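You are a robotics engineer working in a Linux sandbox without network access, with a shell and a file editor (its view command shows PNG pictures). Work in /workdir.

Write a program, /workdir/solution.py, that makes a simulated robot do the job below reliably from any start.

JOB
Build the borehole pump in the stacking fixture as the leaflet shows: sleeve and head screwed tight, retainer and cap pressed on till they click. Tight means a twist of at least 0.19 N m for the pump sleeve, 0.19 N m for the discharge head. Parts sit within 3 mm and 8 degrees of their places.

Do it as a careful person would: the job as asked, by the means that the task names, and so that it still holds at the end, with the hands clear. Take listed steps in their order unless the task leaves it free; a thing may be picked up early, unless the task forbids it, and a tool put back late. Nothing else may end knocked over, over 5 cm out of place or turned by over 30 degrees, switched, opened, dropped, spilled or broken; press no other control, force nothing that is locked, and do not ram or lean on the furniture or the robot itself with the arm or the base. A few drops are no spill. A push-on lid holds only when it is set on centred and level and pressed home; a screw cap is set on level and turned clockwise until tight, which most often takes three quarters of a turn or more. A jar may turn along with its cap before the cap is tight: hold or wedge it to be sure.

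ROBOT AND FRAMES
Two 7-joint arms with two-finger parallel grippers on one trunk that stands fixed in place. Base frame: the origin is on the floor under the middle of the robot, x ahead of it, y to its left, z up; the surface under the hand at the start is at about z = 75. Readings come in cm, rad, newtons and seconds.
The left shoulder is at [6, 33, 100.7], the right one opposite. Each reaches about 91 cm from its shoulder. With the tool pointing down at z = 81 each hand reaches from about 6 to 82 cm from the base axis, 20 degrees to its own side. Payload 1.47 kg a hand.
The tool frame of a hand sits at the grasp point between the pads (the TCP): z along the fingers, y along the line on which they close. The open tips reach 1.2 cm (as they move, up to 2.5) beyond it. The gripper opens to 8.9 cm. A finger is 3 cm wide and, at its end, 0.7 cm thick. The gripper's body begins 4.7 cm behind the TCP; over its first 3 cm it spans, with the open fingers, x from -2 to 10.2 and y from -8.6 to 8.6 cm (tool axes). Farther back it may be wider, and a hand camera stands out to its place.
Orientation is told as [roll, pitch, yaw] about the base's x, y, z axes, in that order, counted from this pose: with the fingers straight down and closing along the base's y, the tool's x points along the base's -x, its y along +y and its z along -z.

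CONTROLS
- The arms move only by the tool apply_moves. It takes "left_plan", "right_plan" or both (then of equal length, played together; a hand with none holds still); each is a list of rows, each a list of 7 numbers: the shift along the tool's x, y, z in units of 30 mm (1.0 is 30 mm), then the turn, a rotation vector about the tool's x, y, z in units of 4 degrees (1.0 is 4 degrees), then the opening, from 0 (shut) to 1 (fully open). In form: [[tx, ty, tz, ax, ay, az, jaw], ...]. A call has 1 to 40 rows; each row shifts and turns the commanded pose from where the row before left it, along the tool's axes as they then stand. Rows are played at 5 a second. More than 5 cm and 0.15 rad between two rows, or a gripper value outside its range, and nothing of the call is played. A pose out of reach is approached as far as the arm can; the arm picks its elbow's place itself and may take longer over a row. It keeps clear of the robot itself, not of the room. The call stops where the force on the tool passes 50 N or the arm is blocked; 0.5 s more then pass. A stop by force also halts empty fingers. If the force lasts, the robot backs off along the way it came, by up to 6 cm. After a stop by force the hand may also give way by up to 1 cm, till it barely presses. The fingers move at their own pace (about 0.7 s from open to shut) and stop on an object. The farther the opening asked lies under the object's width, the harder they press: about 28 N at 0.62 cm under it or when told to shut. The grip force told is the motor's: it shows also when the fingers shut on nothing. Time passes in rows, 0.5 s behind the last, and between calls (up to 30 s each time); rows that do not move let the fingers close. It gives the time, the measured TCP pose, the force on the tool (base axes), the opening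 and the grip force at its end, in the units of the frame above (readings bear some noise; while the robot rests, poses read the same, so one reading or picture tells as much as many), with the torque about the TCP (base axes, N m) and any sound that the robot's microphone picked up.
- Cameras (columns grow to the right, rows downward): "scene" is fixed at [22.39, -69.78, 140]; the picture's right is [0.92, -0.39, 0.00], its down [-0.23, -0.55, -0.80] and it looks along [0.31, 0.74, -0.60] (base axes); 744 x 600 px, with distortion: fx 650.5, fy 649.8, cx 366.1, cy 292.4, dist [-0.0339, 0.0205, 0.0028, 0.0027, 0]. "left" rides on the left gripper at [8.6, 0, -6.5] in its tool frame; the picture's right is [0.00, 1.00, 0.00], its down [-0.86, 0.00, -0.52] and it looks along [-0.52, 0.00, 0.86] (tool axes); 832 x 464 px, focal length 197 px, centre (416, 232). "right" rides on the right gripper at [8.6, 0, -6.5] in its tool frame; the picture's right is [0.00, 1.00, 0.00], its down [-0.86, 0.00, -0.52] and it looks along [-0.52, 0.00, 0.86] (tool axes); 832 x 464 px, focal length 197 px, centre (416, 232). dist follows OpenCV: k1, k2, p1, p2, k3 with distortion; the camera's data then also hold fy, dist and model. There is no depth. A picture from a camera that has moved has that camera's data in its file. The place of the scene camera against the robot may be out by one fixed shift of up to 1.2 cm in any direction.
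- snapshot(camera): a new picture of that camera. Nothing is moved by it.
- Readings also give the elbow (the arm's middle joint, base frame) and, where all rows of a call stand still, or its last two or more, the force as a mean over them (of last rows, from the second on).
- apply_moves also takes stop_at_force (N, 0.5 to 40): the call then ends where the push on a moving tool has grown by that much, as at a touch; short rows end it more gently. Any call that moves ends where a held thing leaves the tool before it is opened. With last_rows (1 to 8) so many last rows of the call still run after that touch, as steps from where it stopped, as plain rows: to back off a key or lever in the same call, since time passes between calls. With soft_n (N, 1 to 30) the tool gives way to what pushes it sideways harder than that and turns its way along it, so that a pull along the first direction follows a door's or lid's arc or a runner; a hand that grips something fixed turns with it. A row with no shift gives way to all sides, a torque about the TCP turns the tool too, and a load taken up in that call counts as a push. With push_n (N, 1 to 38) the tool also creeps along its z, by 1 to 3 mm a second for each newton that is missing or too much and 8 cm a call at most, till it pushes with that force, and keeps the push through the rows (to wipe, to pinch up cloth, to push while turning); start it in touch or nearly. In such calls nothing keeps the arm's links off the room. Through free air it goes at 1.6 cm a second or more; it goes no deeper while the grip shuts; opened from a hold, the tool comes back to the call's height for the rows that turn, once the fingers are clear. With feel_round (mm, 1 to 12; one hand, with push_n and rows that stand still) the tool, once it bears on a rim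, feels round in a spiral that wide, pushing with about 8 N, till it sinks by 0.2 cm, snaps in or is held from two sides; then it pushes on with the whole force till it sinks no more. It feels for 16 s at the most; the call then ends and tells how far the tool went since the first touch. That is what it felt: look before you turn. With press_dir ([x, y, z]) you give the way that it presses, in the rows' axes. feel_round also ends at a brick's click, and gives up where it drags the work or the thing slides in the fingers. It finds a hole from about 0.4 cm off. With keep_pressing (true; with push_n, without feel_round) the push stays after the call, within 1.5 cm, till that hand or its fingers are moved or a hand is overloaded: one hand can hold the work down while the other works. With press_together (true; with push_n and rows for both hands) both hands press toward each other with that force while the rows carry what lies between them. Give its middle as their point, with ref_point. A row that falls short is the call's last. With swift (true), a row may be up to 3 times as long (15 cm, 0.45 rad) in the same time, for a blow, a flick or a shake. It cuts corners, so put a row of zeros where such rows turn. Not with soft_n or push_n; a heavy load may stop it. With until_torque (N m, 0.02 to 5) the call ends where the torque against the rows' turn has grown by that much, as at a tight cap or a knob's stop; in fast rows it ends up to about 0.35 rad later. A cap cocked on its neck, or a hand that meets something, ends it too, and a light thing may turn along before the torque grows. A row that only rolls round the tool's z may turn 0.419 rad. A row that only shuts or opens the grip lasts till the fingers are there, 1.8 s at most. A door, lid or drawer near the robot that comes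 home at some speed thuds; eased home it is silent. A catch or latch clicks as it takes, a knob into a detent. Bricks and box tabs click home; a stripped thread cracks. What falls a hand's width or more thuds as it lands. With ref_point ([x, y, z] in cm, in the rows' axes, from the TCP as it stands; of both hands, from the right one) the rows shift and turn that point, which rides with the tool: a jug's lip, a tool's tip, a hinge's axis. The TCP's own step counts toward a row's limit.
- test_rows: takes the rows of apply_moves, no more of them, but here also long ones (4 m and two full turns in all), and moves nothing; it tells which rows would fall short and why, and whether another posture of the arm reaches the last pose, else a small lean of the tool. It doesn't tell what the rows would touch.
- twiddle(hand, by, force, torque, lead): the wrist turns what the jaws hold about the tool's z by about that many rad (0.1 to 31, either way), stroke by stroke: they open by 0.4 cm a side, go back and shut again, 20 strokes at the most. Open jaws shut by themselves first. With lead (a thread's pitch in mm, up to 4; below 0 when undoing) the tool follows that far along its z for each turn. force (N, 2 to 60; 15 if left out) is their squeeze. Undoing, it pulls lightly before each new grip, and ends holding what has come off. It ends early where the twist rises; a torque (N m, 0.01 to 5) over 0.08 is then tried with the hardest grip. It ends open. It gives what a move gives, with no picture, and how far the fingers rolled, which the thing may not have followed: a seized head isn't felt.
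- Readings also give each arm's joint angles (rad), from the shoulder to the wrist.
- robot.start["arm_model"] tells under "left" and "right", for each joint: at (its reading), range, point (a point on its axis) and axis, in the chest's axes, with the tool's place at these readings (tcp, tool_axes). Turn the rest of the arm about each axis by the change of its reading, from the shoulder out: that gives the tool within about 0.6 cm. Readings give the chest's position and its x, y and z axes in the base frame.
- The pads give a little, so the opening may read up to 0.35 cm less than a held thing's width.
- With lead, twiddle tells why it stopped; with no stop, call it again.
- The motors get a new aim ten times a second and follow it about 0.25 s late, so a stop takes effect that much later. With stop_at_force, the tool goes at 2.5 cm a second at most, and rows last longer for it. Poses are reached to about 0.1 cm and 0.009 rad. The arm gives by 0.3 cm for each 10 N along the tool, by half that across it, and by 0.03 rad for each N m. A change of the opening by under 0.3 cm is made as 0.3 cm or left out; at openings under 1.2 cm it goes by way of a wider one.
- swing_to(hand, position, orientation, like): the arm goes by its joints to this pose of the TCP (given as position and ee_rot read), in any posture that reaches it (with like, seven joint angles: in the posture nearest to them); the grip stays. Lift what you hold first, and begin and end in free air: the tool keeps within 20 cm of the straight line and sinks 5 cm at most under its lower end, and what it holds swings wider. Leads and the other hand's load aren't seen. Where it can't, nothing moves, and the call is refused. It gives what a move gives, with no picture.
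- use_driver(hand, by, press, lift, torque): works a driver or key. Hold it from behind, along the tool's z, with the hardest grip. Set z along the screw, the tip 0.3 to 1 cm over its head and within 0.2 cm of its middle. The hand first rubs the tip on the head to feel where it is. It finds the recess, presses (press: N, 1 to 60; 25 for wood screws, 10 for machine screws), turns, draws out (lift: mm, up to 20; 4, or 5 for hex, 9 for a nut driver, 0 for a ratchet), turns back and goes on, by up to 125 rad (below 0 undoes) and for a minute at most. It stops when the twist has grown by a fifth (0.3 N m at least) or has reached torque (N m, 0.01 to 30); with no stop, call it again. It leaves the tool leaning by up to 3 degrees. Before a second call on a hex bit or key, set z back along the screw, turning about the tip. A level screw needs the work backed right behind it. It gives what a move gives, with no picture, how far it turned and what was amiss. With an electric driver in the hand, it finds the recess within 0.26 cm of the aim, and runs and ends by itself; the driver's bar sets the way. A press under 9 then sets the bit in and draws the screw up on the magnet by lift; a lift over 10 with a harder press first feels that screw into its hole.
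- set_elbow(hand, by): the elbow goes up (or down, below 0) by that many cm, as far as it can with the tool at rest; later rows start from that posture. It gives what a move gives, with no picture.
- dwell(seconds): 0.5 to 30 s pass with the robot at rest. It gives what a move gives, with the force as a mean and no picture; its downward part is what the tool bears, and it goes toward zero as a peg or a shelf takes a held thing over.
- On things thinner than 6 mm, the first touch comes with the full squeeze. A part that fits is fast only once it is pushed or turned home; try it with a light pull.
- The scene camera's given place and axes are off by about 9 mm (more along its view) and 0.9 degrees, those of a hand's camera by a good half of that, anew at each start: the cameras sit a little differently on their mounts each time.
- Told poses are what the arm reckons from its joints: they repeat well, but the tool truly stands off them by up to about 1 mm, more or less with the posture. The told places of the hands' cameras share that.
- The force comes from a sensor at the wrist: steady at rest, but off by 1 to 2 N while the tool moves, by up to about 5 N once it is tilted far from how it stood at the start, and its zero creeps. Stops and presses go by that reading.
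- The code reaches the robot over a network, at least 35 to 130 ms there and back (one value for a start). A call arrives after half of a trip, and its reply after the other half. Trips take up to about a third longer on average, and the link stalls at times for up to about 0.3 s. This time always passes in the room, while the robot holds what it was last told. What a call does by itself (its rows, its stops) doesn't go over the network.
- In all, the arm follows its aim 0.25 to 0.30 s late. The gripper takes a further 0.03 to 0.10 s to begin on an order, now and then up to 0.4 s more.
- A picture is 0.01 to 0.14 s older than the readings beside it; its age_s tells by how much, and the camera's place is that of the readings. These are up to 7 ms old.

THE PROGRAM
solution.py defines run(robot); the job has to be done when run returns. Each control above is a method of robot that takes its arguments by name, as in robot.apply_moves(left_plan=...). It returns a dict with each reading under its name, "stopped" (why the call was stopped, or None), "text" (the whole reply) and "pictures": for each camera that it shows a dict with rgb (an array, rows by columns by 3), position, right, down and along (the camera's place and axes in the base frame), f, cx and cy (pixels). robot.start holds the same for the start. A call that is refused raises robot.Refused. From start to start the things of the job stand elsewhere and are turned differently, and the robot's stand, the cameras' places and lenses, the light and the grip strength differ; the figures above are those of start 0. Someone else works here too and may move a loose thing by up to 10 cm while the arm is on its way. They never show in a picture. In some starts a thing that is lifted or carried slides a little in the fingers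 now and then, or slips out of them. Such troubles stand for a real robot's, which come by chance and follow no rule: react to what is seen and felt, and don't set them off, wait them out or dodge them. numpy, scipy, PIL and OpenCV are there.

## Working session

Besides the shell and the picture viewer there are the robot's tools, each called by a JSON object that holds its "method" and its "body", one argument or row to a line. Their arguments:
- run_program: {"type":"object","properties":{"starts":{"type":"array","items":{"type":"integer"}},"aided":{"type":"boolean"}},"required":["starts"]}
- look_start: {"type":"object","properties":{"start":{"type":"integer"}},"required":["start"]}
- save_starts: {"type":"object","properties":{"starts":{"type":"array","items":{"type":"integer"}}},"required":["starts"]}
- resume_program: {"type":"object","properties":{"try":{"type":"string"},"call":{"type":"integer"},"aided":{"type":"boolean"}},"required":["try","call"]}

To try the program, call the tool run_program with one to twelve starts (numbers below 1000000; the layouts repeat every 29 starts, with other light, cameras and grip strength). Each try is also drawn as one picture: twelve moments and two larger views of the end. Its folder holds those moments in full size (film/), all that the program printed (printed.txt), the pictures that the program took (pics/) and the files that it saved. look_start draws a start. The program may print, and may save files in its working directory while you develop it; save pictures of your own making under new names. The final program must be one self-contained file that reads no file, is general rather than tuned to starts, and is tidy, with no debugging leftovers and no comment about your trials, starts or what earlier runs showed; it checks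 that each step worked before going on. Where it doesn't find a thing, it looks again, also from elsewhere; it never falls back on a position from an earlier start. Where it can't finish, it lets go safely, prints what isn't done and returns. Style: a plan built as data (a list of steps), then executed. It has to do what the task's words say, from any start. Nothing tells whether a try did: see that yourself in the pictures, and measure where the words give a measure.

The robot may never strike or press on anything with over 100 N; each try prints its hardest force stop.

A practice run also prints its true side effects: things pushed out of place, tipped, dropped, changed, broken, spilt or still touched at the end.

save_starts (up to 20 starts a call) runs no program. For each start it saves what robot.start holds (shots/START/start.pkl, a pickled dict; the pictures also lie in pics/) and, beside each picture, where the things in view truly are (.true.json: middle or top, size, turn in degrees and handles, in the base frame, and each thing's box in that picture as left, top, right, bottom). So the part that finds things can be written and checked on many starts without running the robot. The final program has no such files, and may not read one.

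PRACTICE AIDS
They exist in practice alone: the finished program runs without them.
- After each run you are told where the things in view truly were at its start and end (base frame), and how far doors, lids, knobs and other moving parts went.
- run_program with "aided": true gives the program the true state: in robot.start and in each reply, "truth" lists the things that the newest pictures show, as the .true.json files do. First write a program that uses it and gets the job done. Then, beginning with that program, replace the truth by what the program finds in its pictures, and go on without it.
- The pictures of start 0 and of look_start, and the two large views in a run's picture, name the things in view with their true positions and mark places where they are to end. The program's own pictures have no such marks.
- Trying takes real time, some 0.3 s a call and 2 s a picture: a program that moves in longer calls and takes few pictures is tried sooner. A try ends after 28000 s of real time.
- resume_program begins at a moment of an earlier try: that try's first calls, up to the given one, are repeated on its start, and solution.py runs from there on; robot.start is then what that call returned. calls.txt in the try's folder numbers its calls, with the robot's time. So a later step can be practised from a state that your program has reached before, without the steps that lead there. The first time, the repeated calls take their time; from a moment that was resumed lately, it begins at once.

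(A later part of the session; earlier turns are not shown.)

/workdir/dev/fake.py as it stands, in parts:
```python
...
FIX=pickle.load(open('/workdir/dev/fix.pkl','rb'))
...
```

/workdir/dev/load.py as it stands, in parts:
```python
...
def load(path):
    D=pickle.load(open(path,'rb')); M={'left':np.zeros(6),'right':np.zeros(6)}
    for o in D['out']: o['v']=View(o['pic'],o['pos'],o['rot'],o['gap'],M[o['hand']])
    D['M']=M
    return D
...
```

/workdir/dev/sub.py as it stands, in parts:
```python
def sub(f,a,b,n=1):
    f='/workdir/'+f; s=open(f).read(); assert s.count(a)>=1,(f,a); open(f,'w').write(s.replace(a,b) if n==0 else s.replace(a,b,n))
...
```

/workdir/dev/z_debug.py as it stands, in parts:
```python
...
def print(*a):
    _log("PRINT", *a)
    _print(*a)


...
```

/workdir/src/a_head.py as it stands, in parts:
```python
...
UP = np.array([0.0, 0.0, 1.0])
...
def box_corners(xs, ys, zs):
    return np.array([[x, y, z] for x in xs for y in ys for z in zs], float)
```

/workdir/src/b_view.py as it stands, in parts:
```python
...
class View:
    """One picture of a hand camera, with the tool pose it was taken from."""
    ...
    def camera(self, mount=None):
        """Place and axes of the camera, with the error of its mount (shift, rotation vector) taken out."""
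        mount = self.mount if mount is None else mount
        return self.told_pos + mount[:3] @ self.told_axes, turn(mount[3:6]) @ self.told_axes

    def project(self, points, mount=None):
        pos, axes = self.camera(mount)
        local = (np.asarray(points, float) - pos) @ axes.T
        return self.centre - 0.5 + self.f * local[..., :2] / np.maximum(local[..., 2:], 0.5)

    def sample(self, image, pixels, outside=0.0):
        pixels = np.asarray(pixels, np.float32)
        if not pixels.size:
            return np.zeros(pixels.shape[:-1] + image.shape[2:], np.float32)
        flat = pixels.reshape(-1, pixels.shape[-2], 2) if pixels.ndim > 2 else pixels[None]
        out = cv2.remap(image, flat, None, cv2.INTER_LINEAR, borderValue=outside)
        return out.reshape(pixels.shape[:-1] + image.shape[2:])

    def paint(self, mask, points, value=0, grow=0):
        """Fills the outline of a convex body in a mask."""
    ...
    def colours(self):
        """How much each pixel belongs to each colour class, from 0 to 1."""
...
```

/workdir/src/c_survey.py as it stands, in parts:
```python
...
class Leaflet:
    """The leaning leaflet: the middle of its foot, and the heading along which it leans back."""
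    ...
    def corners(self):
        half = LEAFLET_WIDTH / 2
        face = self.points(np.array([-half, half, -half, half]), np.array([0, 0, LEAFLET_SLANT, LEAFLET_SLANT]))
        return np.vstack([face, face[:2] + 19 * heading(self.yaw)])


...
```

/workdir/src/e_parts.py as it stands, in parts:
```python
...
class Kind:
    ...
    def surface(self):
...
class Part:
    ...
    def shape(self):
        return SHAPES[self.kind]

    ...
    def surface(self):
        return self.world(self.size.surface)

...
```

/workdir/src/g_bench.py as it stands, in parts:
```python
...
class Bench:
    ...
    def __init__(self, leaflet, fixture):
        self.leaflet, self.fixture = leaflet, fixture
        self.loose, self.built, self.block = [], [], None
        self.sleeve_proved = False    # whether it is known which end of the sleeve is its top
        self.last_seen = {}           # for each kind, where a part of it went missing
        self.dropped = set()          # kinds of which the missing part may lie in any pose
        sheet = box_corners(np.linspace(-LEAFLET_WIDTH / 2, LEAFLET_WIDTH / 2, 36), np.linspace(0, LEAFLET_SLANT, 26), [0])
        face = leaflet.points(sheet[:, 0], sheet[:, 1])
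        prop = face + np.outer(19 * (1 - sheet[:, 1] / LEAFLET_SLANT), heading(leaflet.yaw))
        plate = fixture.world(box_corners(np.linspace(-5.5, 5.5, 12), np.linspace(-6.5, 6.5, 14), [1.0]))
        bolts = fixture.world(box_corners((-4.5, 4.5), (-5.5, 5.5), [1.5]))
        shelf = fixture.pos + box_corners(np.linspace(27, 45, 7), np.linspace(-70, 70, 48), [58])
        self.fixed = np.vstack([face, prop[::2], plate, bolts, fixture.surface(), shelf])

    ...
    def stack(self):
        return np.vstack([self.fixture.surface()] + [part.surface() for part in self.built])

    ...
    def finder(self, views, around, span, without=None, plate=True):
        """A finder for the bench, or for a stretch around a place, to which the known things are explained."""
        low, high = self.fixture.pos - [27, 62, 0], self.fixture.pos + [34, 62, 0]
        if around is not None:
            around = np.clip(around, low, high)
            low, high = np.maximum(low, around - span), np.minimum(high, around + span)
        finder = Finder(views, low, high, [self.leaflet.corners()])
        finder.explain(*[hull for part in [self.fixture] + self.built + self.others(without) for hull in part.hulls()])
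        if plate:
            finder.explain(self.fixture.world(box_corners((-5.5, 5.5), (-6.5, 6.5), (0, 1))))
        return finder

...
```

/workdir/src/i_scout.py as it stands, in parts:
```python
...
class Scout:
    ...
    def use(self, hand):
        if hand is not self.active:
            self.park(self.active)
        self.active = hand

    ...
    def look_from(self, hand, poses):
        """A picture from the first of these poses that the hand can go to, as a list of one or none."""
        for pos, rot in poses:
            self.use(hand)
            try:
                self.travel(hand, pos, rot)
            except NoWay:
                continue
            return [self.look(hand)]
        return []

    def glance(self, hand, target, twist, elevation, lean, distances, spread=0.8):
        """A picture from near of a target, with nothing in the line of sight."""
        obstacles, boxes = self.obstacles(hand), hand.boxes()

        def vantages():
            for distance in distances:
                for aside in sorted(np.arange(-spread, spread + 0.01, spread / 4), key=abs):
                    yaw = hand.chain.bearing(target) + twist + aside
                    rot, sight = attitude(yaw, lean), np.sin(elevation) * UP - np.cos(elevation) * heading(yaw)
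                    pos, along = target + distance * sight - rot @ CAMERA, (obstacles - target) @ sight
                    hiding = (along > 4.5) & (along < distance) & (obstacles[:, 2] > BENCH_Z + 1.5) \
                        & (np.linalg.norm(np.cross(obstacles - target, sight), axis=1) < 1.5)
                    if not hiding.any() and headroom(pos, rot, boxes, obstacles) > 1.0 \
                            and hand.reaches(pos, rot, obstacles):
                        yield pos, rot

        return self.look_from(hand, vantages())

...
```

```bash
cd /workdir && cat src/c_survey.py src/d_fit.py src/d_shapes.py; cat dev/load.py dev/sub.py dev/lg.sh
```

```text
# ---------------------------------------------------------------- finding things on the bench

@dataclass
class Leaflet:
    """The leaning leaflet: the middle of its foot, and the heading along which it leans back."""
    foot: np.ndarray
    yaw: float

    def points(self, across, up):
        back, side = heading(self.yaw), heading(self.yaw + np.pi / 2)
        slant = back * np.sin(LEAFLET_LEAN) + UP * np.cos(LEAFLET_LEAN)
        return self.foot + np.multiply.outer(across, side) + np.multiply.outer(up, slant)

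    def corners(self):
        half = LEAFLET_WIDTH / 2
        face = self.points(np.array([-half, half, -half, half]), np.array([0, 0, LEAFLET_SLANT, LEAFLET_SLANT]))
        return np.vstack([face, face[:2] + 19 * heading(self.yaw)])


def find_leaflet(views):
    """Fits the white sheet's lower and side edges."""
    half = LEAFLET_WIDTH / 2
    across, up = np.linspace(-half + 1, half - 1, 21), np.linspace(1, 22, 10)
    layers = [(v, v.colours["white"], v.free_mask(14)) for v in views]

    def score(poses, step):
        inner, outer = [], []
        for x, y, yaw in poses:
            sheet = Leaflet(np.array([x, y, BENCH_Z + 0.2]), yaw)
            for store, d in ((inner, step), (outer, -step)):
                store.append(np.vstack([sheet.points(across, np.full(21, d)),
                                        sheet.points(np.full(10, half - d), up),
                                        sheet.points(np.full(10, d - half), up)]))
        total, count = 0.0, 8.0
        for view, white, free in layers:
            a, b = view.project(np.array(inner)), view.project(np.array(outer))
            seen = view.sample(free, a) * view.sample(free, b)
            total = total + ((view.sample(white, a) - view.sample(white, b)) * seen).sum(1)
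            count = count + seen.sum(1)
        return total / count

    def grid(centre, spans, steps):
        axes = [c + np.arange(-s, s + 1e-6, d) for c, s, d in zip(centre, spans, steps)]
        return np.stack(np.meshgrid(*axes), -1).reshape(-1, 3)

    best = np.array([68.0, 0.0, 0.0])
    for spans, steps, step in (((26, 36, 0.3), (2, 3, 0.1), 2.0), ((2.4, 3.2, 0.1), (0.6, 0.8, 0.025), 0.9),
                               ((0.6, 0.8, 0.025), (0.2, 0.2, 0.008), 0.5)):
        poses = grid(best, spans, steps)
        scores = score(poses, step)
        best = poses[scores.argmax()]
    return Leaflet(np.array([best[0], best[1], BENCH_Z + 0.2]), best[2])


def ring(radius, z, count=12):
    return radius * heading(np.arange(count) * 2 * np.pi / count) + z * UP


def outline_pairs(low, high):
    """Pairs of points around a body of which at least one shows what lies beside it, from any side."""
    return np.stack([low, high], 1)


def round_pattern(inside, outside):
    """inside: (colour, radius, height) rings that show that colour; outside: (radius, height) of foot and top."""
    rings = [(colour, ring(r, z)) for colour, r, z in inside]
    return rings, outline_pairs(ring(*outside[0]), ring(*outside[1]))


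def sleeve_pattern(yaw):
    along, side = heading(yaw), heading(yaw + np.pi / 2)
    grid = np.array([a * along + b * side for a in np.linspace(-6, 6, 7) for b in (-1.9, 0, 1.9)])
    edge = np.array([a * along + b * side for a in np.linspace(-5, 5, 5) for b in (-3.6, 3.6)]
                    + [a * along + b * side for a in (-7.6, 7.6) for b in (-1, 0, 1)])
    return [("steel", grid + 2.7 * UP), ("white", grid[1::3] + 4.5 * UP)], outline_pairs(edge + UP, edge + 4.4 * UP)


def fixture_pattern():
    grid = box_corners(np.linspace(-4.7, 4.7, 6), np.linspace(-5.7, 5.7, 7), [1.0])
    edge = np.vstack([box_corners((-6.4, 6.4), np.linspace(-5, 5, 5), [0]),
                      box_corners(np.linspace(-4, 4, 5), (-7.4, 7.4), [0])])
    return [("grey", grid)], outline_pairs(edge, edge + UP)


PATTERNS = {
    "cap": round_pattern([("red", 0.6, 1.3), ("red", 1.7, 0.8)], [(2.8, 0), (2.8, 1.3)]),
    "retainer": round_pattern([("green", 1.1, 1.8), ("green", 1.45, 1.3)], [(2.2, 0.4), (2.4, 1.8)]),
    "bearing": round_pattern([("yellow", 2.2, 0.7), ("yellow", 2.2, 1.1), ("yellow", 0.7, 1.4)],
                             [(3.0, 0), (3.0, 1.3)]),
    "head": round_pattern([("yellow", 1.7, 5.0), ("yellow", 1.7, 4.0), ("yellow", 2.4, 2.8)], [(3.4, 1.5), (2.7, 5)]),
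    "shaft": round_pattern([("wood", 1.4, 2.2), ("wood", 1.8, 1.0), ("wood", 2.6, 0.6)], [(4.6, 0), (4.6, 0.6)]),
    "diffuser": round_pattern([("black", 1.3, 2.3), ("black", 2.0, 2.3), ("black", 2.0, 0.8)], [(3.0, 0), (3.0, 2.4)]),
    "housing": round_pattern([("white", 1.5, 5.6), ("white", 2.0, 5.6), ("steel", 2.4, 4.4), ("steel", 2.2, 2.4)],
                             [(3.4, 1.2), (3.4, 5.2)]),
    "sleeve": round_pattern([("dark", 0.9, 13.4), ("dark", 1.9, 13.4)], [(3.3, 13.4), (3.6, 13.4)]),
    "impeller": round_pattern([("white", 1.6, 0.9), ("white", 1.35, 0.9), ("steel", 0.7, 2.0)], [(2.6, 0), (2.6, 1)]),
    "poppet": round_pattern([("white", 0.9, 0.9), ("white", 0.3, 2.2), ("white", 0.3, 3.4)], [(1.85, 0.8), (1.2, 3.7)]),
}
SURROUND = {"cap": "red", "retainer": "green", "bearing": "yellow", "head": "yellow", "shaft": "wood",
            "diffuser": "black", "sleeve": "dark"}


class Finder:
    """Matches the parts' patterns against some views, on a grid of places over the bench."""
    CELL = 0.4

    def __init__(self, views, low, high, screens=()):
        self.views, self.pad = views, int(9 / self.CELL)
        self.xs, self.ys = (np.arange(low[i] - 9, high[i] + 9, self.CELL) for i in (0, 1))
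        self.plane = np.stack(np.meshgrid(self.xs, self.ys, [BENCH_Z], indexing="ij"), -1)[:, :, 0]
        self.free = [v.free_mask(4 if v.mount.any() else 14).copy() for v in views]
        self.taken = [np.zeros_like(f) for f in self.free]
        for view, free in zip(views, self.free):
            for screen in list(screens) + view.screens:
                view.paint(free, screen, 0, 1)
        self.layers = {}

    def explain(self, *bodies):
        """Marks convex bodies as known, so that their pixels count for no other part."""
        for view, taken in zip(self.views, self.taken):
            for body in bodies:
                view.paint(taken, body, 1, 1)
        self.layers = {}

    def layer(self, index, colour, point):
        """What the view shows at this offset from each place of the grid."""
        height = round(point[2] * 5) / 5
        key = (index, colour, height)
        if key not in self.layers:
            view, free, taken = self.views[index], self.free[index], self.taken[index]
            if colour == "seen":
                image = free * (1 - 0.6 * taken)
            elif colour == "thing":
                image = free * (1 - taken) * (1 - view.colours["bench"]) * (1 - view.colours["black"])
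            else:
                image = free * (1 - taken) * view.colours[colour]
            self.layers[key] = view.sample(image, view.project(self.plane + height * UP))
        i, j = self.pad + int(round(point[0] / self.CELL)), self.pad + int(round(point[1] / self.CELL))
        return self.layers[key][i:i + len(self.xs) - 2 * self.pad, j:j + len(self.ys) - 2 * self.pad]

    def scores(self, pattern, surround="thing"):
        rings, pairs = pattern
        total, weights = 0.0, 0.02
        for index, view in enumerate(self.views):
            shown = np.mean([np.mean([self.layer(index, c, p) for p in points], 0) for c, points in rings], 0)
            seen = np.mean([np.mean([self.layer(index, "seen", p) for p in points[::2]], 0) for _, points in rings], 0)
            beside = np.mean([np.minimum(self.layer(index, surround, a), self.layer(index, surround, b))
                              for a, b in pairs], 0)
            sight = self.plane[self.pad:-self.pad, self.pad:-self.pad] - view.camera()[0]
            steep = (sight[..., 2] ** 2 / (sight ** 2).sum(-1)) ** 1.5
            weight = steep * ramp(seen, 0.3, 1.0) ** 2
            total = total + weight * (shown / np.maximum(seen, 0.3) - beside)
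            weights = weights + weight
        return total / weights

    def peaks(self, scores, count, apart=3.5):
        """The best places of a score map, as (position, score)."""
        scores, found = ndimage.gaussian_filter(scores, 0.6), []
        places = self.plane[self.pad:-self.pad, self.pad:-self.pad]
        for _ in range(count):
            best = np.unravel_index(scores.argmax(), scores.shape)
            found.append((places[best].copy(), float(scores[best])))
            scores[np.linalg.norm(places - places[best], axis=-1) < apart] = -1
        return found

    def find(self, kind, count=1):
        """The best matches of a standing part, as (place on the bench, score)."""
        pattern = fixture_pattern() if kind == "fixture" else PATTERNS[kind]
        return self.peaks(self.scores(pattern, "grey" if kind == "fixture" else SURROUND.get(kind, "thing")), count)

    def find_turned(self, patterns, surround, count):
        """The best matches among the patterns of several headings, as (place, score, scores of the headings)."""
        scores = np.array([self.scores(pattern, surround) for pattern in patterns])
        found = []
        for place, score in self.peaks(scores.max(0), count, 6.0):
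            i, j = np.round((place - self.plane[self.pad, self.pad])[:2] / self.CELL).astype(int)
            found.append((place, score, scores[:, max(i - 1, 0):i + 2, max(j - 1, 0):j + 2].max((1, 2))))
        return found

# ---------------------------------------------------------------- fitting edge models

@dataclass
class Shape:
    """A body about its z axis, with z = 0 at its foot."""
    rings: list                                    # solid rings: inner radius, outer radius, bottom, top
    circles: list = field(default_factory=list)    # edges: radius, height
    walls: list = field(default_factory=list)      # outlines of cylinders: radius, bottom, top
    lines: list = field(default_factory=list)      # straight edges: two ends
    boxes: list = field(default_factory=list)      # solid boxes: low corner, high corner
    under: list = field(default_factory=list)      # circles that show only from below

    def hides(self, points, eye):
        """Whether the body lies between each point and the eye."""
        ways = eye - points
        ways /= np.linalg.norm(ways, axis=1, keepdims=True)
        probes = points[:, None] + ways[:, None] * np.r_[0.12:1:0.12, 1:7:0.3, 7:14:0.7][:, None]
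        radius, z = np.hypot(probes[..., 0], probes[..., 1]), probes[..., 2]
        hidden = np.zeros(radius.shape, bool)
        for inner, outer, bottom, top in self.rings:
            hidden |= (radius > inner + 0.04 * (inner > 0)) & (radius < outer - 0.04) & (z > bottom + 0.04) \
                & (z < top - 0.04)
        for low, high in self.boxes:
            hidden |= np.all((probes > np.add(low, 0.04)) & (probes < np.subtract(high, 0.04)), -1)
        return hidden.any(1)

    def edges(self, eye):
        """Points and tangents of the edges that can be seen from the eye."""
        points, tangents, segments = [], [], list(self.lines)
        for radius, z in self.circles + self.under * bool(eye[2] < 0):
            angles = np.linspace(0, 2 * np.pi, 2 * int(radius * 14 + 4), endpoint=False) + np.arctan2(eye[1], eye[0])
            points.append(radius * heading(angles) + z * UP)
            tangents.append(heading(angles + np.pi / 2))
        for radius, bottom, top in self.walls:
            for side in (-1, 1):
                angle = np.arctan2(eye[1], eye[0]) + side * np.arccos(min(radius / np.hypot(*eye[:2]), 1))
                segments.append((radius * heading(angle) + bottom * UP, radius * heading(angle) + top * UP))
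        for a, b in segments:
            way = np.subtract(b, a)
            count = int(np.linalg.norm(way) / 0.28) + 1
            points.append(a + np.outer((np.arange(count) + 1) / (count + 1), way))
            tangents.append(np.tile(way / np.linalg.norm(way), (count, 1)))
        points, tangents = np.vstack(points), np.vstack(tangents)
        shown = ~self.hides(points, eye)
        return points[shown], tangents[shown]


def polygon(corners):
    return list(zip(corners, np.roll(corners, 1, 0)))


def hexagon(across_flats, z):
    """Edges of a hexagon with flats facing along x."""
    return polygon(across_flats / np.sqrt(3) * heading(np.radians(np.arange(30, 390, 60))) + z * UP)


def rectangle(x, y, z):
    return polygon(np.array([[x, y, z], [-x, y, z], [-x, -y, z], [x, -y, z]]))


class Sighting:
    """The edges of a body in one view: where the model puts them, and where the picture has them."""

    def __init__(self, view, body, blockers=(), reach=0):
        self.view = view
        eye = view.camera()[0]
        local, tangents = body.shape.edges(body.local(eye))
        points = body.pos + local @ body.rot.T
        pixels = view.project(points)
        along = view.project(points + 0.02 * tangents @ body.rot.T) - pixels
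        lengths = np.linalg.norm(along, axis=1)
        keep = (view.sample(view.free_mask(2 if view.mount.any() else 12), pixels) > 0.99) & (lengths > 1e-3)
        for other in blockers:
            keep &= ~other.shape.hides(other.local(points), other.local(eye))
        self.share = keep.sum() / max(len(keep), 1)
        self.local, pixels, along = local[keep], pixels[keep], along[keep] / lengths[keep, None]
        self.normals = np.stack([-along[:, 1], along[:, 0]], 1)
        self.found, self.weights = pixels, np.zeros(len(pixels))
        if len(pixels) > 5:
            self.trace(pixels + self.best_shift(pixels, reach) if reach else pixels, along)

    def strength(self, pixels):
        """The colour contrast across each edge point, from 0 to 1."""
        dx, dy = (self.view.sample(slope, pixels, (0, 0, 0)) for slope in self.view.slopes)
        across = np.linalg.norm(dx * self.normals[:, :1] + dy * self.normals[:, 1:], axis=-1)
        total = np.sqrt((dx ** 2 + dy ** 2).sum(-1)) + 1.5
        return across / (across + 6) * (across / total) ** 3

    def best_shift(self, pixels, reach):
        steps = np.arange(-reach, reach + 0.1)
        shifts = np.stack(np.meshgrid(steps, steps), -1).reshape(-1, 2)
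        scores = self.strength(pixels + shifts[:, None]).mean(1)
        return shifts[(scores * (1 - 0.06 * (shifts ** 2).sum(1) / reach ** 2)).argmax()]

    def trace(self, pixels, along):
        offsets = np.arange(-2.5, 2.51, 0.25)
        line = pixels + offsets[:, None, None] * self.normals
        contrast = 0
        for side in (-0.8, 0, 0.8):
            dx, dy = (self.view.sample(slope, line + side * along, (0, 0, 0)) for slope in self.view.slopes)
            contrast = contrast + dx * self.normals[:, :1] + dy * self.normals[:, 1:]
        contrast = ndimage.gaussian_filter1d(np.linalg.norm(contrast / 3, axis=-1), 1.6, axis=0, mode="nearest")
        is_peak = (contrast[1:-1] >= contrast[:-2]) & (contrast[1:-1] > contrast[2:])
        best = (is_peak * contrast[1:-1] * np.exp(-offsets[1:-1, None] ** 2 / 4)).argmax(0)
        index = np.arange(len(pixels))
        before, peak, after = contrast[best, index], contrast[best + 1, index], contrast[best + 2, index]
        fine = np.clip((after - before) / np.maximum(4 * peak - 2 * before - 2 * after, 1e-6), -0.5, 0.5)
        self.found = pixels + (offsets[best + 1] + 0.25 * fine)[:, None] * self.normals
        self.weights = is_peak[best, index] * ramp(peak, 1.5, 9)

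    def misses(self, body, mount=None):
        pixels = self.view.project(body.pos + self.local @ body.rot.T, mount)
        return ((pixels - self.found) * self.normals).sum(1)

    def support(self, body):
        """The share of the visible edges that the picture bears out."""
        if len(self.local) <= 5:
            return 0.0
        return float(np.mean((np.abs(self.misses(body)) < 1.0) * ramp(self.weights, 0, 0.4)))


def robust(misses, weights):
    return np.sign(misses) * np.sqrt(weights * np.log1p((misses / 0.5) ** 2)) * 0.5


def fit(body, views, spreads, reach=6, blockers=(), axes=np.eye(3), pivot=None):
    """Moves a body onto its edges in the views.

    spreads: how far it is expected to be off, as shifts along and turns about the given axes; 0 where it is fixed.
    Returns the moved body and the share of its edges that the pictures bear out.
    """
    spreads = np.asarray(spreads, float)
    basis = np.kron(np.eye(2), axes) * spreads
    if pivot is not None:
        basis[:3] += np.cross(basis[3:].T, body.pos - pivot).T
    basis = basis[:, spreads > 0]
    amounts, moved = np.zeros(basis.shape[1]), body
    for search in (reach, 0, 0):
        sightings = [Sighting(view, moved, blockers, search) for view in views]

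        def residuals(x):
            trial = body.moved(basis @ x)
            if search:
                return np.concatenate([s.misses(trial) * np.sqrt(s.weights) * 0.5 for s in sightings] + [0.5 * x])
            return np.concatenate([robust(s.misses(trial), s.weights) for s in sightings] + [0.7 * x])

        amounts = optimize.least_squares(residuals, amounts, diff_step=None, max_nfev=20).x
        moved = body.moved(basis @ amounts)
    counts = [len(s.local) + 1e-6 for s in sightings]
    return moved, float(np.average([s.support(moved) for s in sightings], weights=counts))


def evidence(body, views, blockers=()):
    """How many more of a body's edge points the views bear out than they deny."""
    sightings = [Sighting(view, body, blockers) for view in views]
    return sum((s.support(body) - 0.5) * len(s.local) for s in sightings)


def calibrate(mount, fixture, views):
    """Finds the error of a hand camera's mount, and the fixture's place as that arm reckons it."""
    spreads = np.array([0.5, 0.5, 0.5, 0.01, 0.01, 0.01])
    free = np.eye(6)[:, [0, 1, 5]]
    state, moved = np.r_[mount, 0, 0, 0], fixture
    for search in (16, 8, 3, 0, 0):
        sightings = [Sighting(view, moved, (), search) for view in views]

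        def residuals(x):
            trial = fixture.moved(free @ x[6:])
            misses = [s.misses(trial, x[:6]) * (0.25 if search else 1) for s in sightings]
            return np.concatenate([robust(m, s.weights) for m, s in zip(misses, sightings)] + [x[:6] / spreads])

        state = optimize.least_squares(residuals, state, x_scale=np.r_[spreads, 1, 1, 0.05], max_nfev=30).x
        mount[:], moved = state[:6], fixture.moved(free @ state[6:])
    return moved, float(np.median([s.support(moved) for s in sightings]))


SHAPES = {
    "fixture": Shape([(2.6, 3.8, 1, 2.2)], [(3.78, 2.17), (3.8, 1.0)], [(3.8, 1, 2.2)],
                     rectangle(5.5, 6.5, 1.0) + rectangle(5.5, 6.5, 0.0) + hexagon(4.48, 2.2),
                     [((-5.5, -6.5, 0), (5.5, 6.5, 1))]),
    "housing": Shape([(0, 2.8, 1.2, 3.0), (1.0, 2.8, 3.0, 4.5), (1.0, 2.45, 4.4, 5.45), (1.1, 2.28, 5.3, 5.6)],
                     [(2.8, 1.21), (2.81, 4.5), (2.28, 5.59), (1.09, 5.59)], [(2.79, 1.2, 4.5)]),
    "housing foot": Shape([(0, 1.95, 0, 1.2), (0, 2.8, 1.2, 4.5)],
                          lines=hexagon(4.0, 0.0) + [(a, a + 1.2 * UP) for a, _ in hexagon(4.0, 0.0)]),
    "impeller": Shape([(0, 2, 0.05, 0.2), (1.2, 2, 0.85, 1), (0.6, 0.8, 0, 2.36)],
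                      [(2.02, 0.08), (2.02, 0.98), (1.19, 1.02), (0.8, 2.35)], [(0.81, 1, 2.3)], under=[(0.62, 0.0)]),
    "diffuser": Shape([(2.1, 2.39, 0.03, 2.38), (0.85, 2.39, 1.6, 2.0)],
                      [(2.38, 0.04), (2.39, 2.36), (0.83, 2.0)], [(2.38, 0, 2.4)], under=[(2.12, 0.0), (0.9, 1.55)]),
    "bearing": Shape([(2.05, 2.4, 0.03, 1.16), (0.43, 0.9, 0, 1.6)],
                     [(2.41, 0.05), (2.41, 1.14), (2.04, 1.22), (0.91, 1.6), (0.42, 1.61)], [(2.41, 0, 1.2)],
                     under=[(2.04, 0.0), (0.91, 0.0), (0.45, 0.0)]),
    "poppet": Shape([(0, 1.1, 0.03, 0.55), (0, 1.38, 0.55, 0.95), (0, 0.6, 0.1, 3.57)],
                    [(1.39, 0.95), (1.39, 0.55), (1.11, 0.05), (0.5, 3.66)], [(0.61, 1.0, 3.5)]),
    "retainer": Shape([(0.65, 1.4, 0.03, 0.65), (0.65, 1.8, 0.62, 1.78)],
                      [(1.81, 0.63), (1.8, 1.75), (0.63, 1.81), (1.41, 0.05)], [(1.8, 0.6, 1.75)],
                      under=[(0.7, 0.0)]),
    "head": Shape([(1.5, 2.4, 0.12, 1.6), (1.0, 2.78, 1.55, 2.78), (1.45, 2.0, 2.7, 4.97)],
                  [(2.77, 1.55), (2.8, 2.77), (2.0, 4.97), (1.45, 4.96), (2.42, 0.14)],
                  [(1.99, 2.8, 4.95), (2.79, 1.6, 2.75)], under=[(1.85, 0.0)]),
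    "block": Shape([(0.95, 1.9, 0, 2.4), (0, 3.0, 0, 0.6)]),
    "cap": Shape([(1.85, 2.15, 0.05, 1.28), (0, 2.15, 1.0, 1.28)], [(2.17, 0.06), (2.16, 1.27)], [(2.17, 0.05, 1.25)],
                 under=[(1.85, 0.02), (1.82, 1.0)]),
    "sleeve": Shape([(2.5, 2.7, 0, 13.4)], [(2.7, 0), (2.7, 13.4), (2.5, 13.4)], [(2.7, 0, 13.4)],
                    under=[(2.5, 0)]),
    "shaft": Shape([(0, 0.9, 0, 2.5), (0, 0.55, 0, 12.2), (0, 0.4, 0, 13.68)], [(0.9, 2.5), (0.9, 0.05), (0.38, 13.68)],
                   [(0.58, 2.7, 12.0), (0.4, 12.3, 13.6), (0.9, 0.1, 2.4)]),
}


def bore_angle(body, views):
    """The heading of a flat of an impeller's hexagonal bore."""
    angles = np.arange(72) * np.pi / 36
    points = body.pos + (np.linspace(0.52, 0.68, 5)[:, None, None] * heading(angles) + 2.4 * UP) @ body.rot.T
    wave = sum((v.sample(v.rgb, v.project(points)).sum((0, 2)) * np.exp(6j * angles)).sum() for v in views)
    return np.angle(wave) / 6


def foot_angle(body, views):
    """The heading of a flat of the housing's hexagonal foot."""
    angles = np.radians(np.arange(0, 60, 1.5))
    scores = np.zeros(len(angles))
    for view in views:
        for i, angle in enumerate(angles):
            trial = Part("housing foot", body.pos, body.rot @ turn(angle * UP))
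            sighting = Sighting(view, trial)
            scores[i] += sighting.strength(view.project(trial.pos + sighting.local @ trial.rot.T)).sum()
    return angles[ndimage.gaussian_filter1d(scores, 1.0, mode="wrap").argmax()]

import sys,time,pickle,glob,json; sys.path.insert(0,'dev')
exec(''.join(open(f).read() for f in sorted(glob.glob('/workdir/src/*.py'))))
np.set_printoptions(precision=3,suppress=True,linewidth=160)
def crop(v,P,w=70,s=3,draw=None):
    u,vv=v.project(P); M=np.array([[-s,0,s*(u+w)],[0,-s,s*(vv+w)]],float)
    im=cv2.warpAffine(v.rgb[:,:,::-1].astype(np.uint8),M,(int(2*w*s),int(2*w*s)),flags=cv2.INTER_CUBIC)
    for pts,col in (draw or []):
        for q in np.asarray(pts).reshape(-1,2)@M[:,:2].T+M[:,2]: cv2.circle(im,(int(round(q[0]*16)),int(round(q[1]*16))),14,col,-1,cv2.LINE_AA,4)
    return im
def sheet(ims,n,name='view/a.png'):
    ims=list(ims)
    while len(ims)%n: ims.append(np.zeros_like(ims[0]))
    cv2.imwrite(name,np.vstack([np.hstack(ims[i:i+n]) for i in range(0,len(ims),n)]))
def load(path):
    D=pickle.load(open(path,'rb')); M={'left':np.zeros(6),'right':np.zeros(6)}
    for o in D['out']: o['v']=View(o['pic'],o['pos'],o['rot'],o['gap'],M[o['hand']])
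    D['M']=M
    return D
def true_pos(o,kind):
    c=[t for t in o['truth'] if t['name'].endswith(kind)]
    if not c: return None
    t=min(c,key=lambda t:np.linalg.norm(np.array(t['centre'][:2])-o['pos'][:2]))
    return np.array(t['centre'][:2]+[75.]),np.radians(t['yaw'])
def overlay(v,b,w=70,s=3,blockers=(),at=None):
    g=Sighting(v,b,blockers)
    px=v.project(b.pos+g.local@b.rot.T)
    return crop(v,b.pos+b.rot[:,2]*1.5 if at is None else at,w,s,[(px,(0,0,255)),(g.found[g.weights>0.3],(0,255,0))])
def calib(D):
    D['fix']={}
    for h in ('left','right'):
        vs=[o['v'] for o in D['out'] if o['tag']=='fixture' and o['hand']==h]
        b,q=calibrate(D['M'][h],Body(SHAPES['fixture'],D['F']),vs); D['fix'][h]=b
        print(h,len(vs),D['M'][h],b.pos,rotvec_of(b.rot),round(q,2))
import re,os
class Run:
        s.path='/workdir/runs/'+path; s.R=pickle.load(open(s.path+'/replies.pkl','rb')); s.M={'left':np.zeros(6),'right':np.zeros(6)}; s.axis={}
        s.log=open(s.path+'/log.txt').read().split('\n')
        for l in s.log:
            m=re.match(r'\[(\d+) .*calib n\d+ (\[.*?\]) fixture (\[.*?\])',l)
            if m:
                n=int(m[1]); h=[r for r in s.R[:n+1] if r[0]=='snapshot'][-1][1]['camera']; s.M[h][:]=eval(m[2]); s.axis[h]=np.array(eval(m[3]))
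    def shots(s): return [i for i,r in enumerate(s.R) if r[0]=='snapshot']
    def view(s,n,h=None):
        name,kw,r=s.R[n]; h=h or kw['camera']; pic=dict(r['pictures'][h])
        k=sum(1 for q in s.R[1:n+1] if not isinstance(q[2],str))
        fs=sorted(glob.glob(s.path+'/pics/*_%s.png'%h)); idx=[i for i,q in enumerate(s.R) if not isinstance(q[2],str) and h in q[2]['pictures']].index(n)
        pic['rgb']=cv2.imread(fs[idx])[:,:,::-1]
        truth=r.get('truth'); r=[q[2] for q in s.R[:n+1] if not isinstance(q[2],str) and h+'_position' in q[2]][-1]
        v=View(pic,np.array(r[h+'_position']),Rotation.from_euler('xyz',r[h+'_ee_rot']).as_matrix()@TOOL_DOWN,r[h+'_finger_gap'],s.M[h]); v.truth=truth; v.hand=h
        return v
def sub(f,a,b,n=1):
    f='/workdir/'+f; s=open(f).read(); assert s.count(a)>=1,(f,a); open(f,'w').write(s.replace(a,b) if n==0 else s.replace(a,b,n))
def between(f,a,b,new):
    f='/workdir/'+f; s=open(f).read(); i=s.index(a); j=s.index(b,i+1) if b else len(s); open(f,'w').write(s[:i]+new+s[j:])
#!/bin/bash
# lg.sh run [from-call] [to-call]: the log without routine lines
awk -v a=${2:-0} -v b=${3:-99999} '{n=substr($1,2)+0} n>=a && n<=b' /workdir/runs/$1/log.txt | sed "s/stops so far: [0-9]*, the hardest at [0-9]* N//" | grep -v -E "touch F|> +F " | sed 's/ tilt \[0.0, 0.0\]//; s/  */ /g' | cut -c1-${W:-210}
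```

```bash
cd /workdir && python3 - <<'E'
exec(open('dev/sub.py').read())
sub('src/i_scout.py','''        obstacles, boxes = self.obstacles(hand), hand.boxes()

        def vantages():''','''        self.use(hand)
        obstacles, boxes = self.obstacles(hand), hand.boxes()

        def vantages():''')
E
ls shots/2 shots/2/pics; python3 - <<'E'
import cv2,numpy as np,glob
ims=[cv2.resize(cv2.imread(glob.glob('/workdir/shots/%d/pics/*scene.png'%s)[0]),(620,500)) for s in (0,2,5,9,14,21)]
cv2.imwrite('/workdir/view/a.png',np.vstack([np.hstack(ims[:3]),np.hstack(ims[3:])]))
E
cat dev/fake.py | head -60
```

```text
shots/2:
pics
start.pkl

shots/2/pics:
000_left.json
000_left.png
000_left.true.json
000_right.json
000_right.png
000_right.true.json
000_scene.json
000_scene.png
000_scene.true.json
# kinematic stand-in for the robot: checks planning code without the simulator
exec(open('/workdir/dev/load.py').read())
FIX=pickle.load(open('/workdir/dev/fix.pkl','rb'))
def truth(s):
    T={}
    for f in glob.glob(f'/workdir/shots/{s}/pics/*.true.json'):
        for t in json.load(open(f))['things']: T[(t['name'],tuple(t['centre']))]=t
    return list(T.values())
def parts_of(things,s=0):
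    out=[]
    for t in things:
        k=t['name'].split()[-1]; c=np.array(t['centre'][:2]+[75.])
        if k not in KINDS or k in('block','fixture'): continue
        out.append(Part.resting(k,c,np.pi/2,np.radians(t['yaw']+90*(s%29 in(6,7,21)))) if k=='sleeve' else Part(k,c+0.6*UP*(k=='shaft')))
    return out
class R0:
    Refused=Exception
    def __init__(s,start): s.start=start
def job_of(s):
    st=pickle.load(open(f'/workdir/shots/{s}/start.pkl','rb')); j=Builder(R0(st)); F,foot,yaw=FIX[s]
    j.bench=Bench(Leaflet(foot,yaw),Part('fixture',F))
    for p in parts_of(truth(s),s): j.bench.add(p)
    for h in j.hands:
        j.axis[h]=F
        pos=np.array([max(32.0,F[0]-16),h.chain.side*52.0,103]); h.pos=h.at=pos; h.rot=h.at_rot=attitude(h.chain.bearing(pos)+np.pi)
    return j
```

View /workdir/view/a.png

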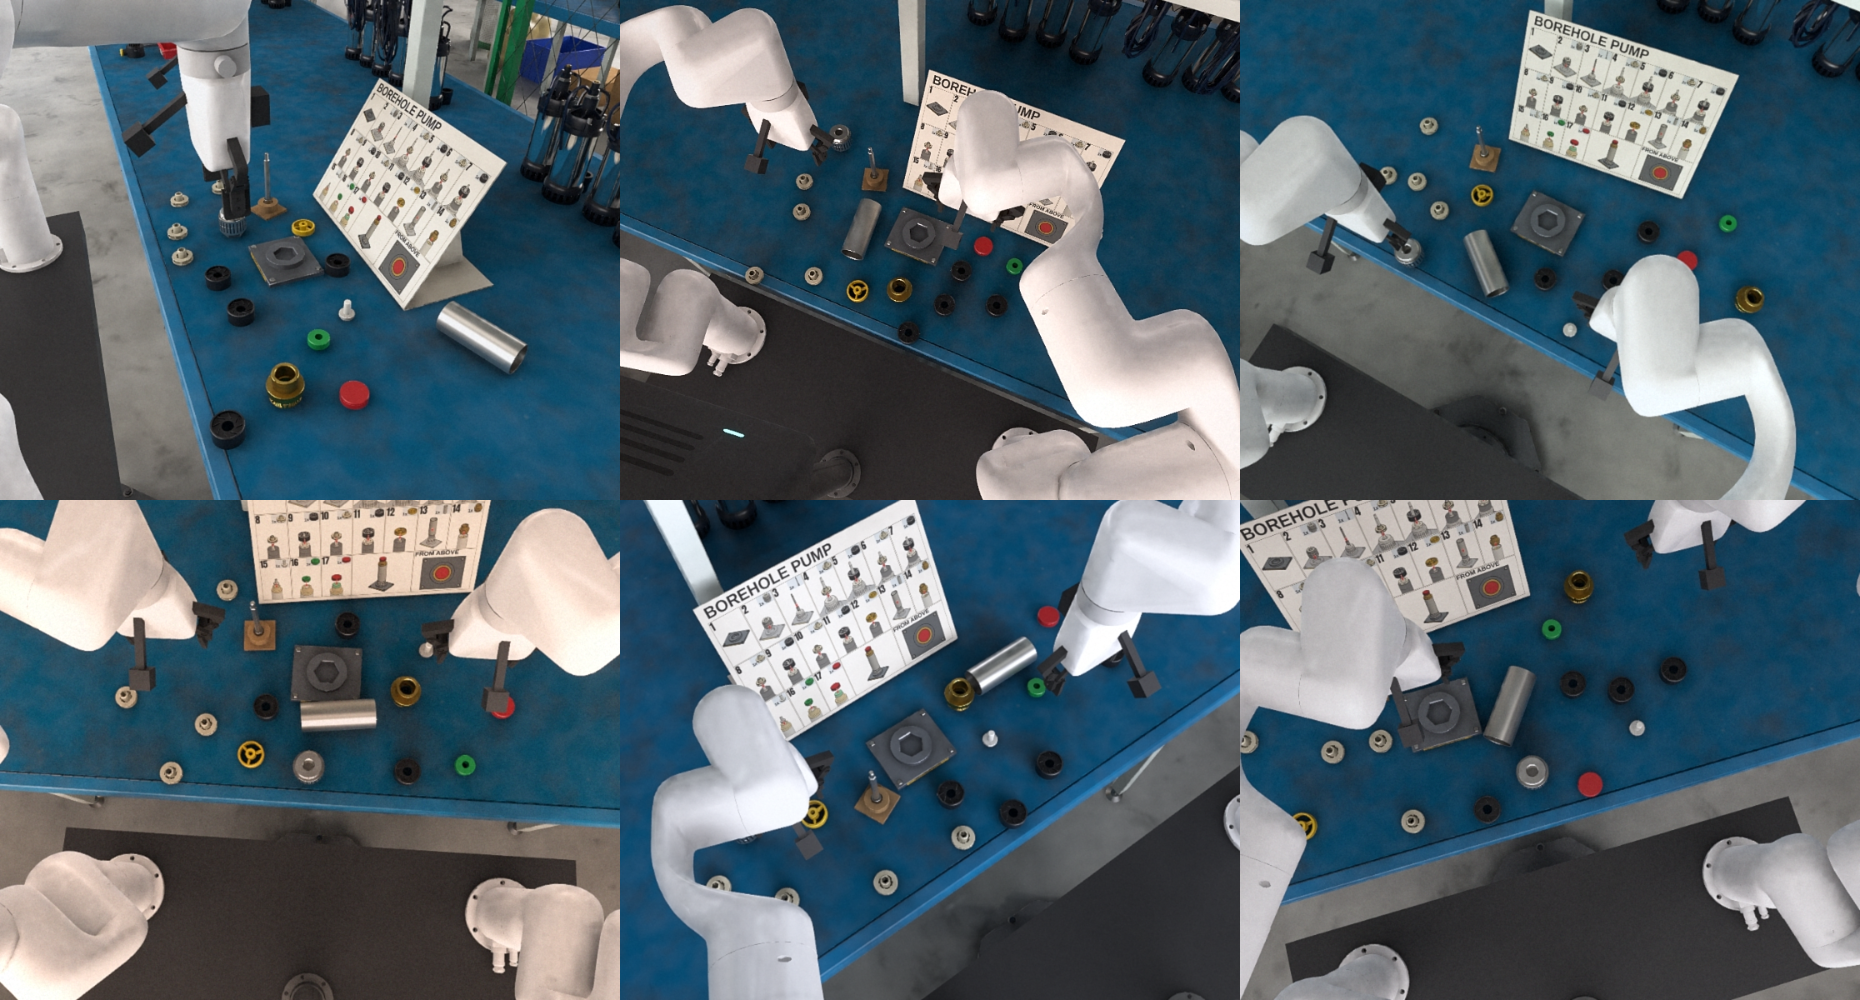

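```bash
cd /workdir && cat > dev/t_post.py <<'E'
exec(open('/workdir/dev/fake.py').read())
ims=[]
for s in range(29):
    st=pickle.load(open(f'/workdir/shots/{s}/start.pkl','rb')); F,foot,yaw=FIX[s]
    views=[]
    for c in ('scene','left','right'):
        p=st['pictures'][c]
        v=View(p,np.zeros(3),np.eye(3),8.9,np.zeros(6))
        free=np.ones(v.rgb.shape[:2],np.float32)
        v.paint(free,Leaflet(foot,yaw).corners(),0,3)
        views.append((v,free))
    xs=np.arange(20,50,0.5); ys=np.arange(-20,50,0.5); G=np.stack(np.meshgrid(xs,ys,[0],indexing='ij'),-1)[:,:,0].reshape(-1,3)+F
    zs=np.arange(1,45,2.0)
    tot=0;cnt=5
    for v,free in views:
        eye=v.camera()[0]; d=G-eye; d[:,2]=0; d/=np.linalg.norm(d,axis=1,keepdims=True); side=np.cross(d,UP)
        def samp(img,off): return v.sample(img,v.project((G+off*side)[:,None]+zs[:,None]*UP))
        w=v.colours['white']
        seen=samp(free,0)*samp(free,3.5)*samp(free,-3.5)
        sc=(np.minimum(samp(w,1.2),samp(w,-1.2))-np.maximum(samp(w,3.5),samp(w,-3.5))*0.7)*seen
        tot=tot+sc.sum(1); cnt=cnt+seen.sum(1)
    k=(tot/cnt).argmax()
    print(s,F[:2],'post',G[k][:2],'rel',(G[k]-F)[:2],'sc %.2f n %d'%((tot/cnt)[k],cnt[k]),'leaflet',(foot-F)[:2],'yaw %.2f'%yaw)
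E
python3 dev/t_post.py
```

```text
0 [53. 10.] post [87.5 25. ] rel [34.5 15. ] sc 0.54 n 13 leaflet [14.4  0.2] yaw -0.02
1 [52.6 14.8] post [99.6 43.3] rel [47.  28.5] sc 0.19 n 13 leaflet [15.2  0.2] yaw 0.00
2 [43.   4.8] post [77.  21.3] rel [34.  16.5] sc 0.63 n 33 leaflet [  9.6 -12.2] yaw -0.03
3 [43.4 -0. ] post [86.4 18.5] rel [43.  18.5] sc 0.63 n 21 leaflet [14.   1.4] yaw 0.05
4 [63.4 10.4] post [102.9  26.4] rel [39.5 16. ] sc 0.29 n 8 leaflet [14.6 -2. ] yaw 0.03
5 [62.6  4. ] post [103.6  25.5] rel [41.  21.5] sc 0.29 n 9 leaflet [16.6 -2.6] yaw 0.10
6 [52.6 -0.4] post [96.6 24.6] rel [44. 25.] sc 0.21 n 10 leaflet [15.6 -5.8] yaw 0.14
7 [42.2  0.4] post [91.7 24.9] rel [49.5 24.5] sc 0.17 n 12 leaflet [17.2 -6.2] yaw -0.13
8 [53. 10.] post [90.5 29.5] rel [37.5 19.5] sc 0.62 n 13 leaflet [15.8 -2. ] yaw 0.05
9 [48.2 -0.4] post [93.7 18.1] rel [45.5 18.5] sc 0.20 n 14 leaflet [15.8 -6.6] yaw 0.12
10 [43.4 15.2] post [77.4 29.2] rel [34. 14.] sc 0.56 n 17 leaflet [15.4 -1.8] yaw 0.04
11 [47.8 -0.4] post [83.8 13.6] rel [36. 14.] sc 0.25 n 14 leaflet [14.8  0.4] yaw -0.00
12 [57.8  0.4] post [92.3 16.9] rel [34.5 16.5] sc 0.70 n 17 leaflet [15.6 -2.8] yaw 0.04
13 [58.2  4.4] post [82.2 22.4] rel [24. 18.] sc 0.15 n 7 leaflet [17.4 -0.2] yaw 0.12
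14 [53. 10.] post [102.   25.5] rel [49.  15.5] sc 0.64 n 19 leaflet [14.  -0.4] yaw 0.03
15 [43.4  0.4] post [77.4 17.9] rel [34.  17.5] sc 0.59 n 27 leaflet [10.2 -9.8] yaw -0.18
16 [43.  -0.4] post [66.5 -8.9] rel [23.5 -8.5] sc 0.19 n 10 leaflet [15.2 -0.4] yaw -0.00
17 [57.8  9.6] post [106.3  27.6] rel [48.5 18. ] sc 0.58 n 12 leaflet [15.2  0.8] yaw -0.00
18 [48.2  0.4] post [94.7 17.9] rel [46.5 17.5] sc 0.50 n 10 leaflet [15.2  0.2] yaw 0.02
19 [57.4  5.2] post [88.4 15.7] rel [31.  10.5] sc 0.42 n 11 leaflet [14.2  0.4] yaw 0.02
20 [58.2  9.2] post [93.7 25.7] rel [35.5 16.5] sc 0.20 n 8 leaflet [15.4  0.2] yaw -0.01
21 [48.2 10. ] post [78.7  6. ] rel [30.5 -4. ] sc 0.20 n 8 leaflet [16.2 -2.6] yaw 0.10
22 [47.4 -0. ] post [94.4 18. ] rel [47. 18.] sc 0.65 n 22 leaflet [14.4  2. ] yaw -0.04
23 [52.6 -0. ] post [86.6 24. ] rel [34. 24.] sc 0.13 n 12 leaflet [14.2 -3. ] yaw 0.02
24 [53.4 -5.2] post [94.4 12.8] rel [41. 18.] sc 0.57 n 16 leaflet [14.4  3. ] yaw -0.05
25 [42.6  9.6] post [83.6 32.6] rel [41. 23.] sc 0.26 n 8 leaflet [14.8  0.8] yaw 0.02
26 [57.8  0.4] post [88.3 14.4] rel [30.5 14. ] sc 0.62 n 20 leaflet [ 16.8 -12. ] yaw 0.04
27 [63. 10.] post [105.5  27. ] rel [42.5 17. ] sc 0.35 n 11 leaflet [16.4 -2.4] yaw 0.10
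28 [53.4 -0. ] post [102.4  20. ] rel [49. 20.] sc 0.49 n 13 leaflet [14.6  0. ] yaw 0.07
```

```bash
cd /workdir && python3 - <<'E'
exec(open('dev/sub.py').read())
sub('src/g_bench.py','''        self.fixed = np.vstack([face, prop[::2], plate, bolts, fixture.surface(), shelf])''','''        post = fixture.pos + box_corners(np.linspace(31.5, 37, 3), np.linspace(13, 19.5, 4), np.arange(1, 58, 2.0))
        self.fixed = np.vstack([face, prop[::2], plate, bolts, fixture.surface(), shelf, post])''')
sub('src/g_bench.py','self.fixture.pos - [27, 62, 0]','self.fixture.pos - [23.5, 62, 0]')
E
grep -E "PRINT|BUILT|TRIAL|on seat|recover" runs/017_start4/log.txt | cut -c1-150 | tail -50; grep -E "PRINT|BUILT|TRIAL|on seat|recover|SET DOWN|choose|forget" runs/017_start11/log.txt | cut -c1-150 | tail -42
```

```text
[84 171s] BUILT housing
[105 206s] BUILT shaft
[224 354s] PRINT Trying again: the impeller does not come to rest on its seat
[289 444s] BUILT impeller
[308 483s] BUILT diffuser
[327 521s] BUILT impeller
[346 559s] BUILT diffuser
[364 595s] BUILT impeller
[372 610s] PRINT Trying again: the diffuser has been moved
[388 640s] BUILT diffuser
[470 755s] BUILT impeller
[486 797s] BUILT diffuser
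[503 822s] BUILT bearing
[525 860s] TRIAL proved True tilt [0.0]
[584 937s] PRINT Trying again: the sleeve does not come to rest on its seat
[592 953s] PRINT Trying again: the sleeve is not where it was seen
[612 987s] PRINT Trying again: the head slipped out of the fingers
[615 990s] recover -> False
[624 1002s] PRINT Trying again: the sleeve is not where it was seen
[652 1046s] TRIAL proved True tilt [3.1]
[699 1235s] BUILT sleeve
[716 1333s] BUILT head
[732 1362s] BUILT poppet
[756 1405s] BUILT retainer
[797 1480s] BUILT cap
[797 1480s] PRINT The pump is built.
[251 497s] forget head [57.1, 5.7, 75.0] tilt 0 yaw 0 dropped False
[251 497s] PRINT Trying again: the head has been moved
[253 500s] choose left head [57.7, 13.8, 75.0] tilt 0 yaw 0 spin 135 lean 0.00
[274 538s] SET DOWN head [58.0, 13.9, 75.0] tilt 0 yaw 0
[274 538s] TRIAL proved False tilt [0.0]
[274 538s] choose left head [58.0, 13.9, 75.0] tilt 0 yaw 0 spin 315 lean 0.00
[294 574s] SET DOWN head [58.3, 13.8, 75.0] tilt 0 yaw 0
[294 574s] TRIAL proved False tilt [0.0]
[294 574s] choose left head [58.3, 13.8, 75.0] tilt 0 yaw 0 spin 315 lean 0.00
[316 612s] SET DOWN head [58.6, 13.6, 75.0] tilt 0 yaw 0
[316 612s] TRIAL proved False tilt [0.0]
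[316 612s] choose left head [58.6, 13.6, 75.0] tilt 0 yaw 0 spin 330 lean 0.00
[337 648s] SET DOWN head [58.8, 13.4, 75.0] tilt 0 yaw 0
[337 648s] TRIAL proved False tilt [0.0]
[337 648s] choose left head [58.8, 13.4, 75.0] tilt 0 yaw 0 spin 270 lean 0.00
[359 687s] SET DOWN head [59.1, 13.3, 75.0] tilt 0 yaw 0
[359 687s] TRIAL proved False tilt [0.0]
[359 687s] choose left head [59.1, 13.3, 75.0] tilt 0 yaw 0 spin 180 lean 0.00
[366 695s] PRINT Trying again: the head slipped out of the fingers
[369 698s] recover -> False
[369 698s] choose left head [59.1, 13.3, 75.0] tilt 0 yaw 0 spin 180 lean 0.00
[391 737s] SET DOWN head [59.2, 13.2, 75.0] tilt 0 yaw 0
[391 737s] TRIAL proved False tilt [0.0]
[391 737s] choose left head [59.2, 13.2, 75.0] tilt 0 yaw 0 spin 180 lean 0.00
[412 777s] SET DOWN head [59.3, 12.9, 75.0] tilt 0 yaw 0
[412 777s] TRIAL proved False tilt [0.0]
[412 777s] choose left head [59.3, 12.9, 75.0] tilt 0 yaw 0 spin 330 lean 0.00
[434 817s] SET DOWN head [59.3, 12.7, 75.0] tilt 0 yaw 0
[434 817s] TRIAL proved False tilt [0.0]
[434 817s] choose left head [59.3, 12.7, 75.0] tilt 0 yaw 0 spin 330 lean 0.00
[455 855s] SET DOWN head [59.4, 12.4, 75.0] tilt 0 yaw 0
[455 855s] TRIAL proved False tilt [0.0]
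[455 855s] choose left head [59.4, 12.4, 75.0] tilt 0 yaw 0 spin 165 lean 0.00
[477 894s] SET DOWN head [59.3, 12.1, 75.0] tilt 0 yaw 0
[477 894s] TRIAL proved False tilt [0.0]
[477 894s] choose left head [59.3, 12.1, 75.0] tilt 0 yaw 0 spin 135 lean 0.00
[499 934s] SET DOWN head [59.1, 11.9, 75.0] tilt 0 yaw 0
[499 934s] TRIAL proved False tilt [0.0]
[499 934s] choose left head [59.1, 11.9, 75.0] tilt 0 yaw 0 spin 255 lean 0.00
[521 974s] SET DOWN head [59.2, 11.5, 75.0] tilt 0 yaw 0
[521 974s] TRIAL proved False tilt [0.0]
[521 974s] PRINT Stopped: the sleeve cannot be taken hold of. Not fitted: sleeve, head, poppet, retainer, cap.
```

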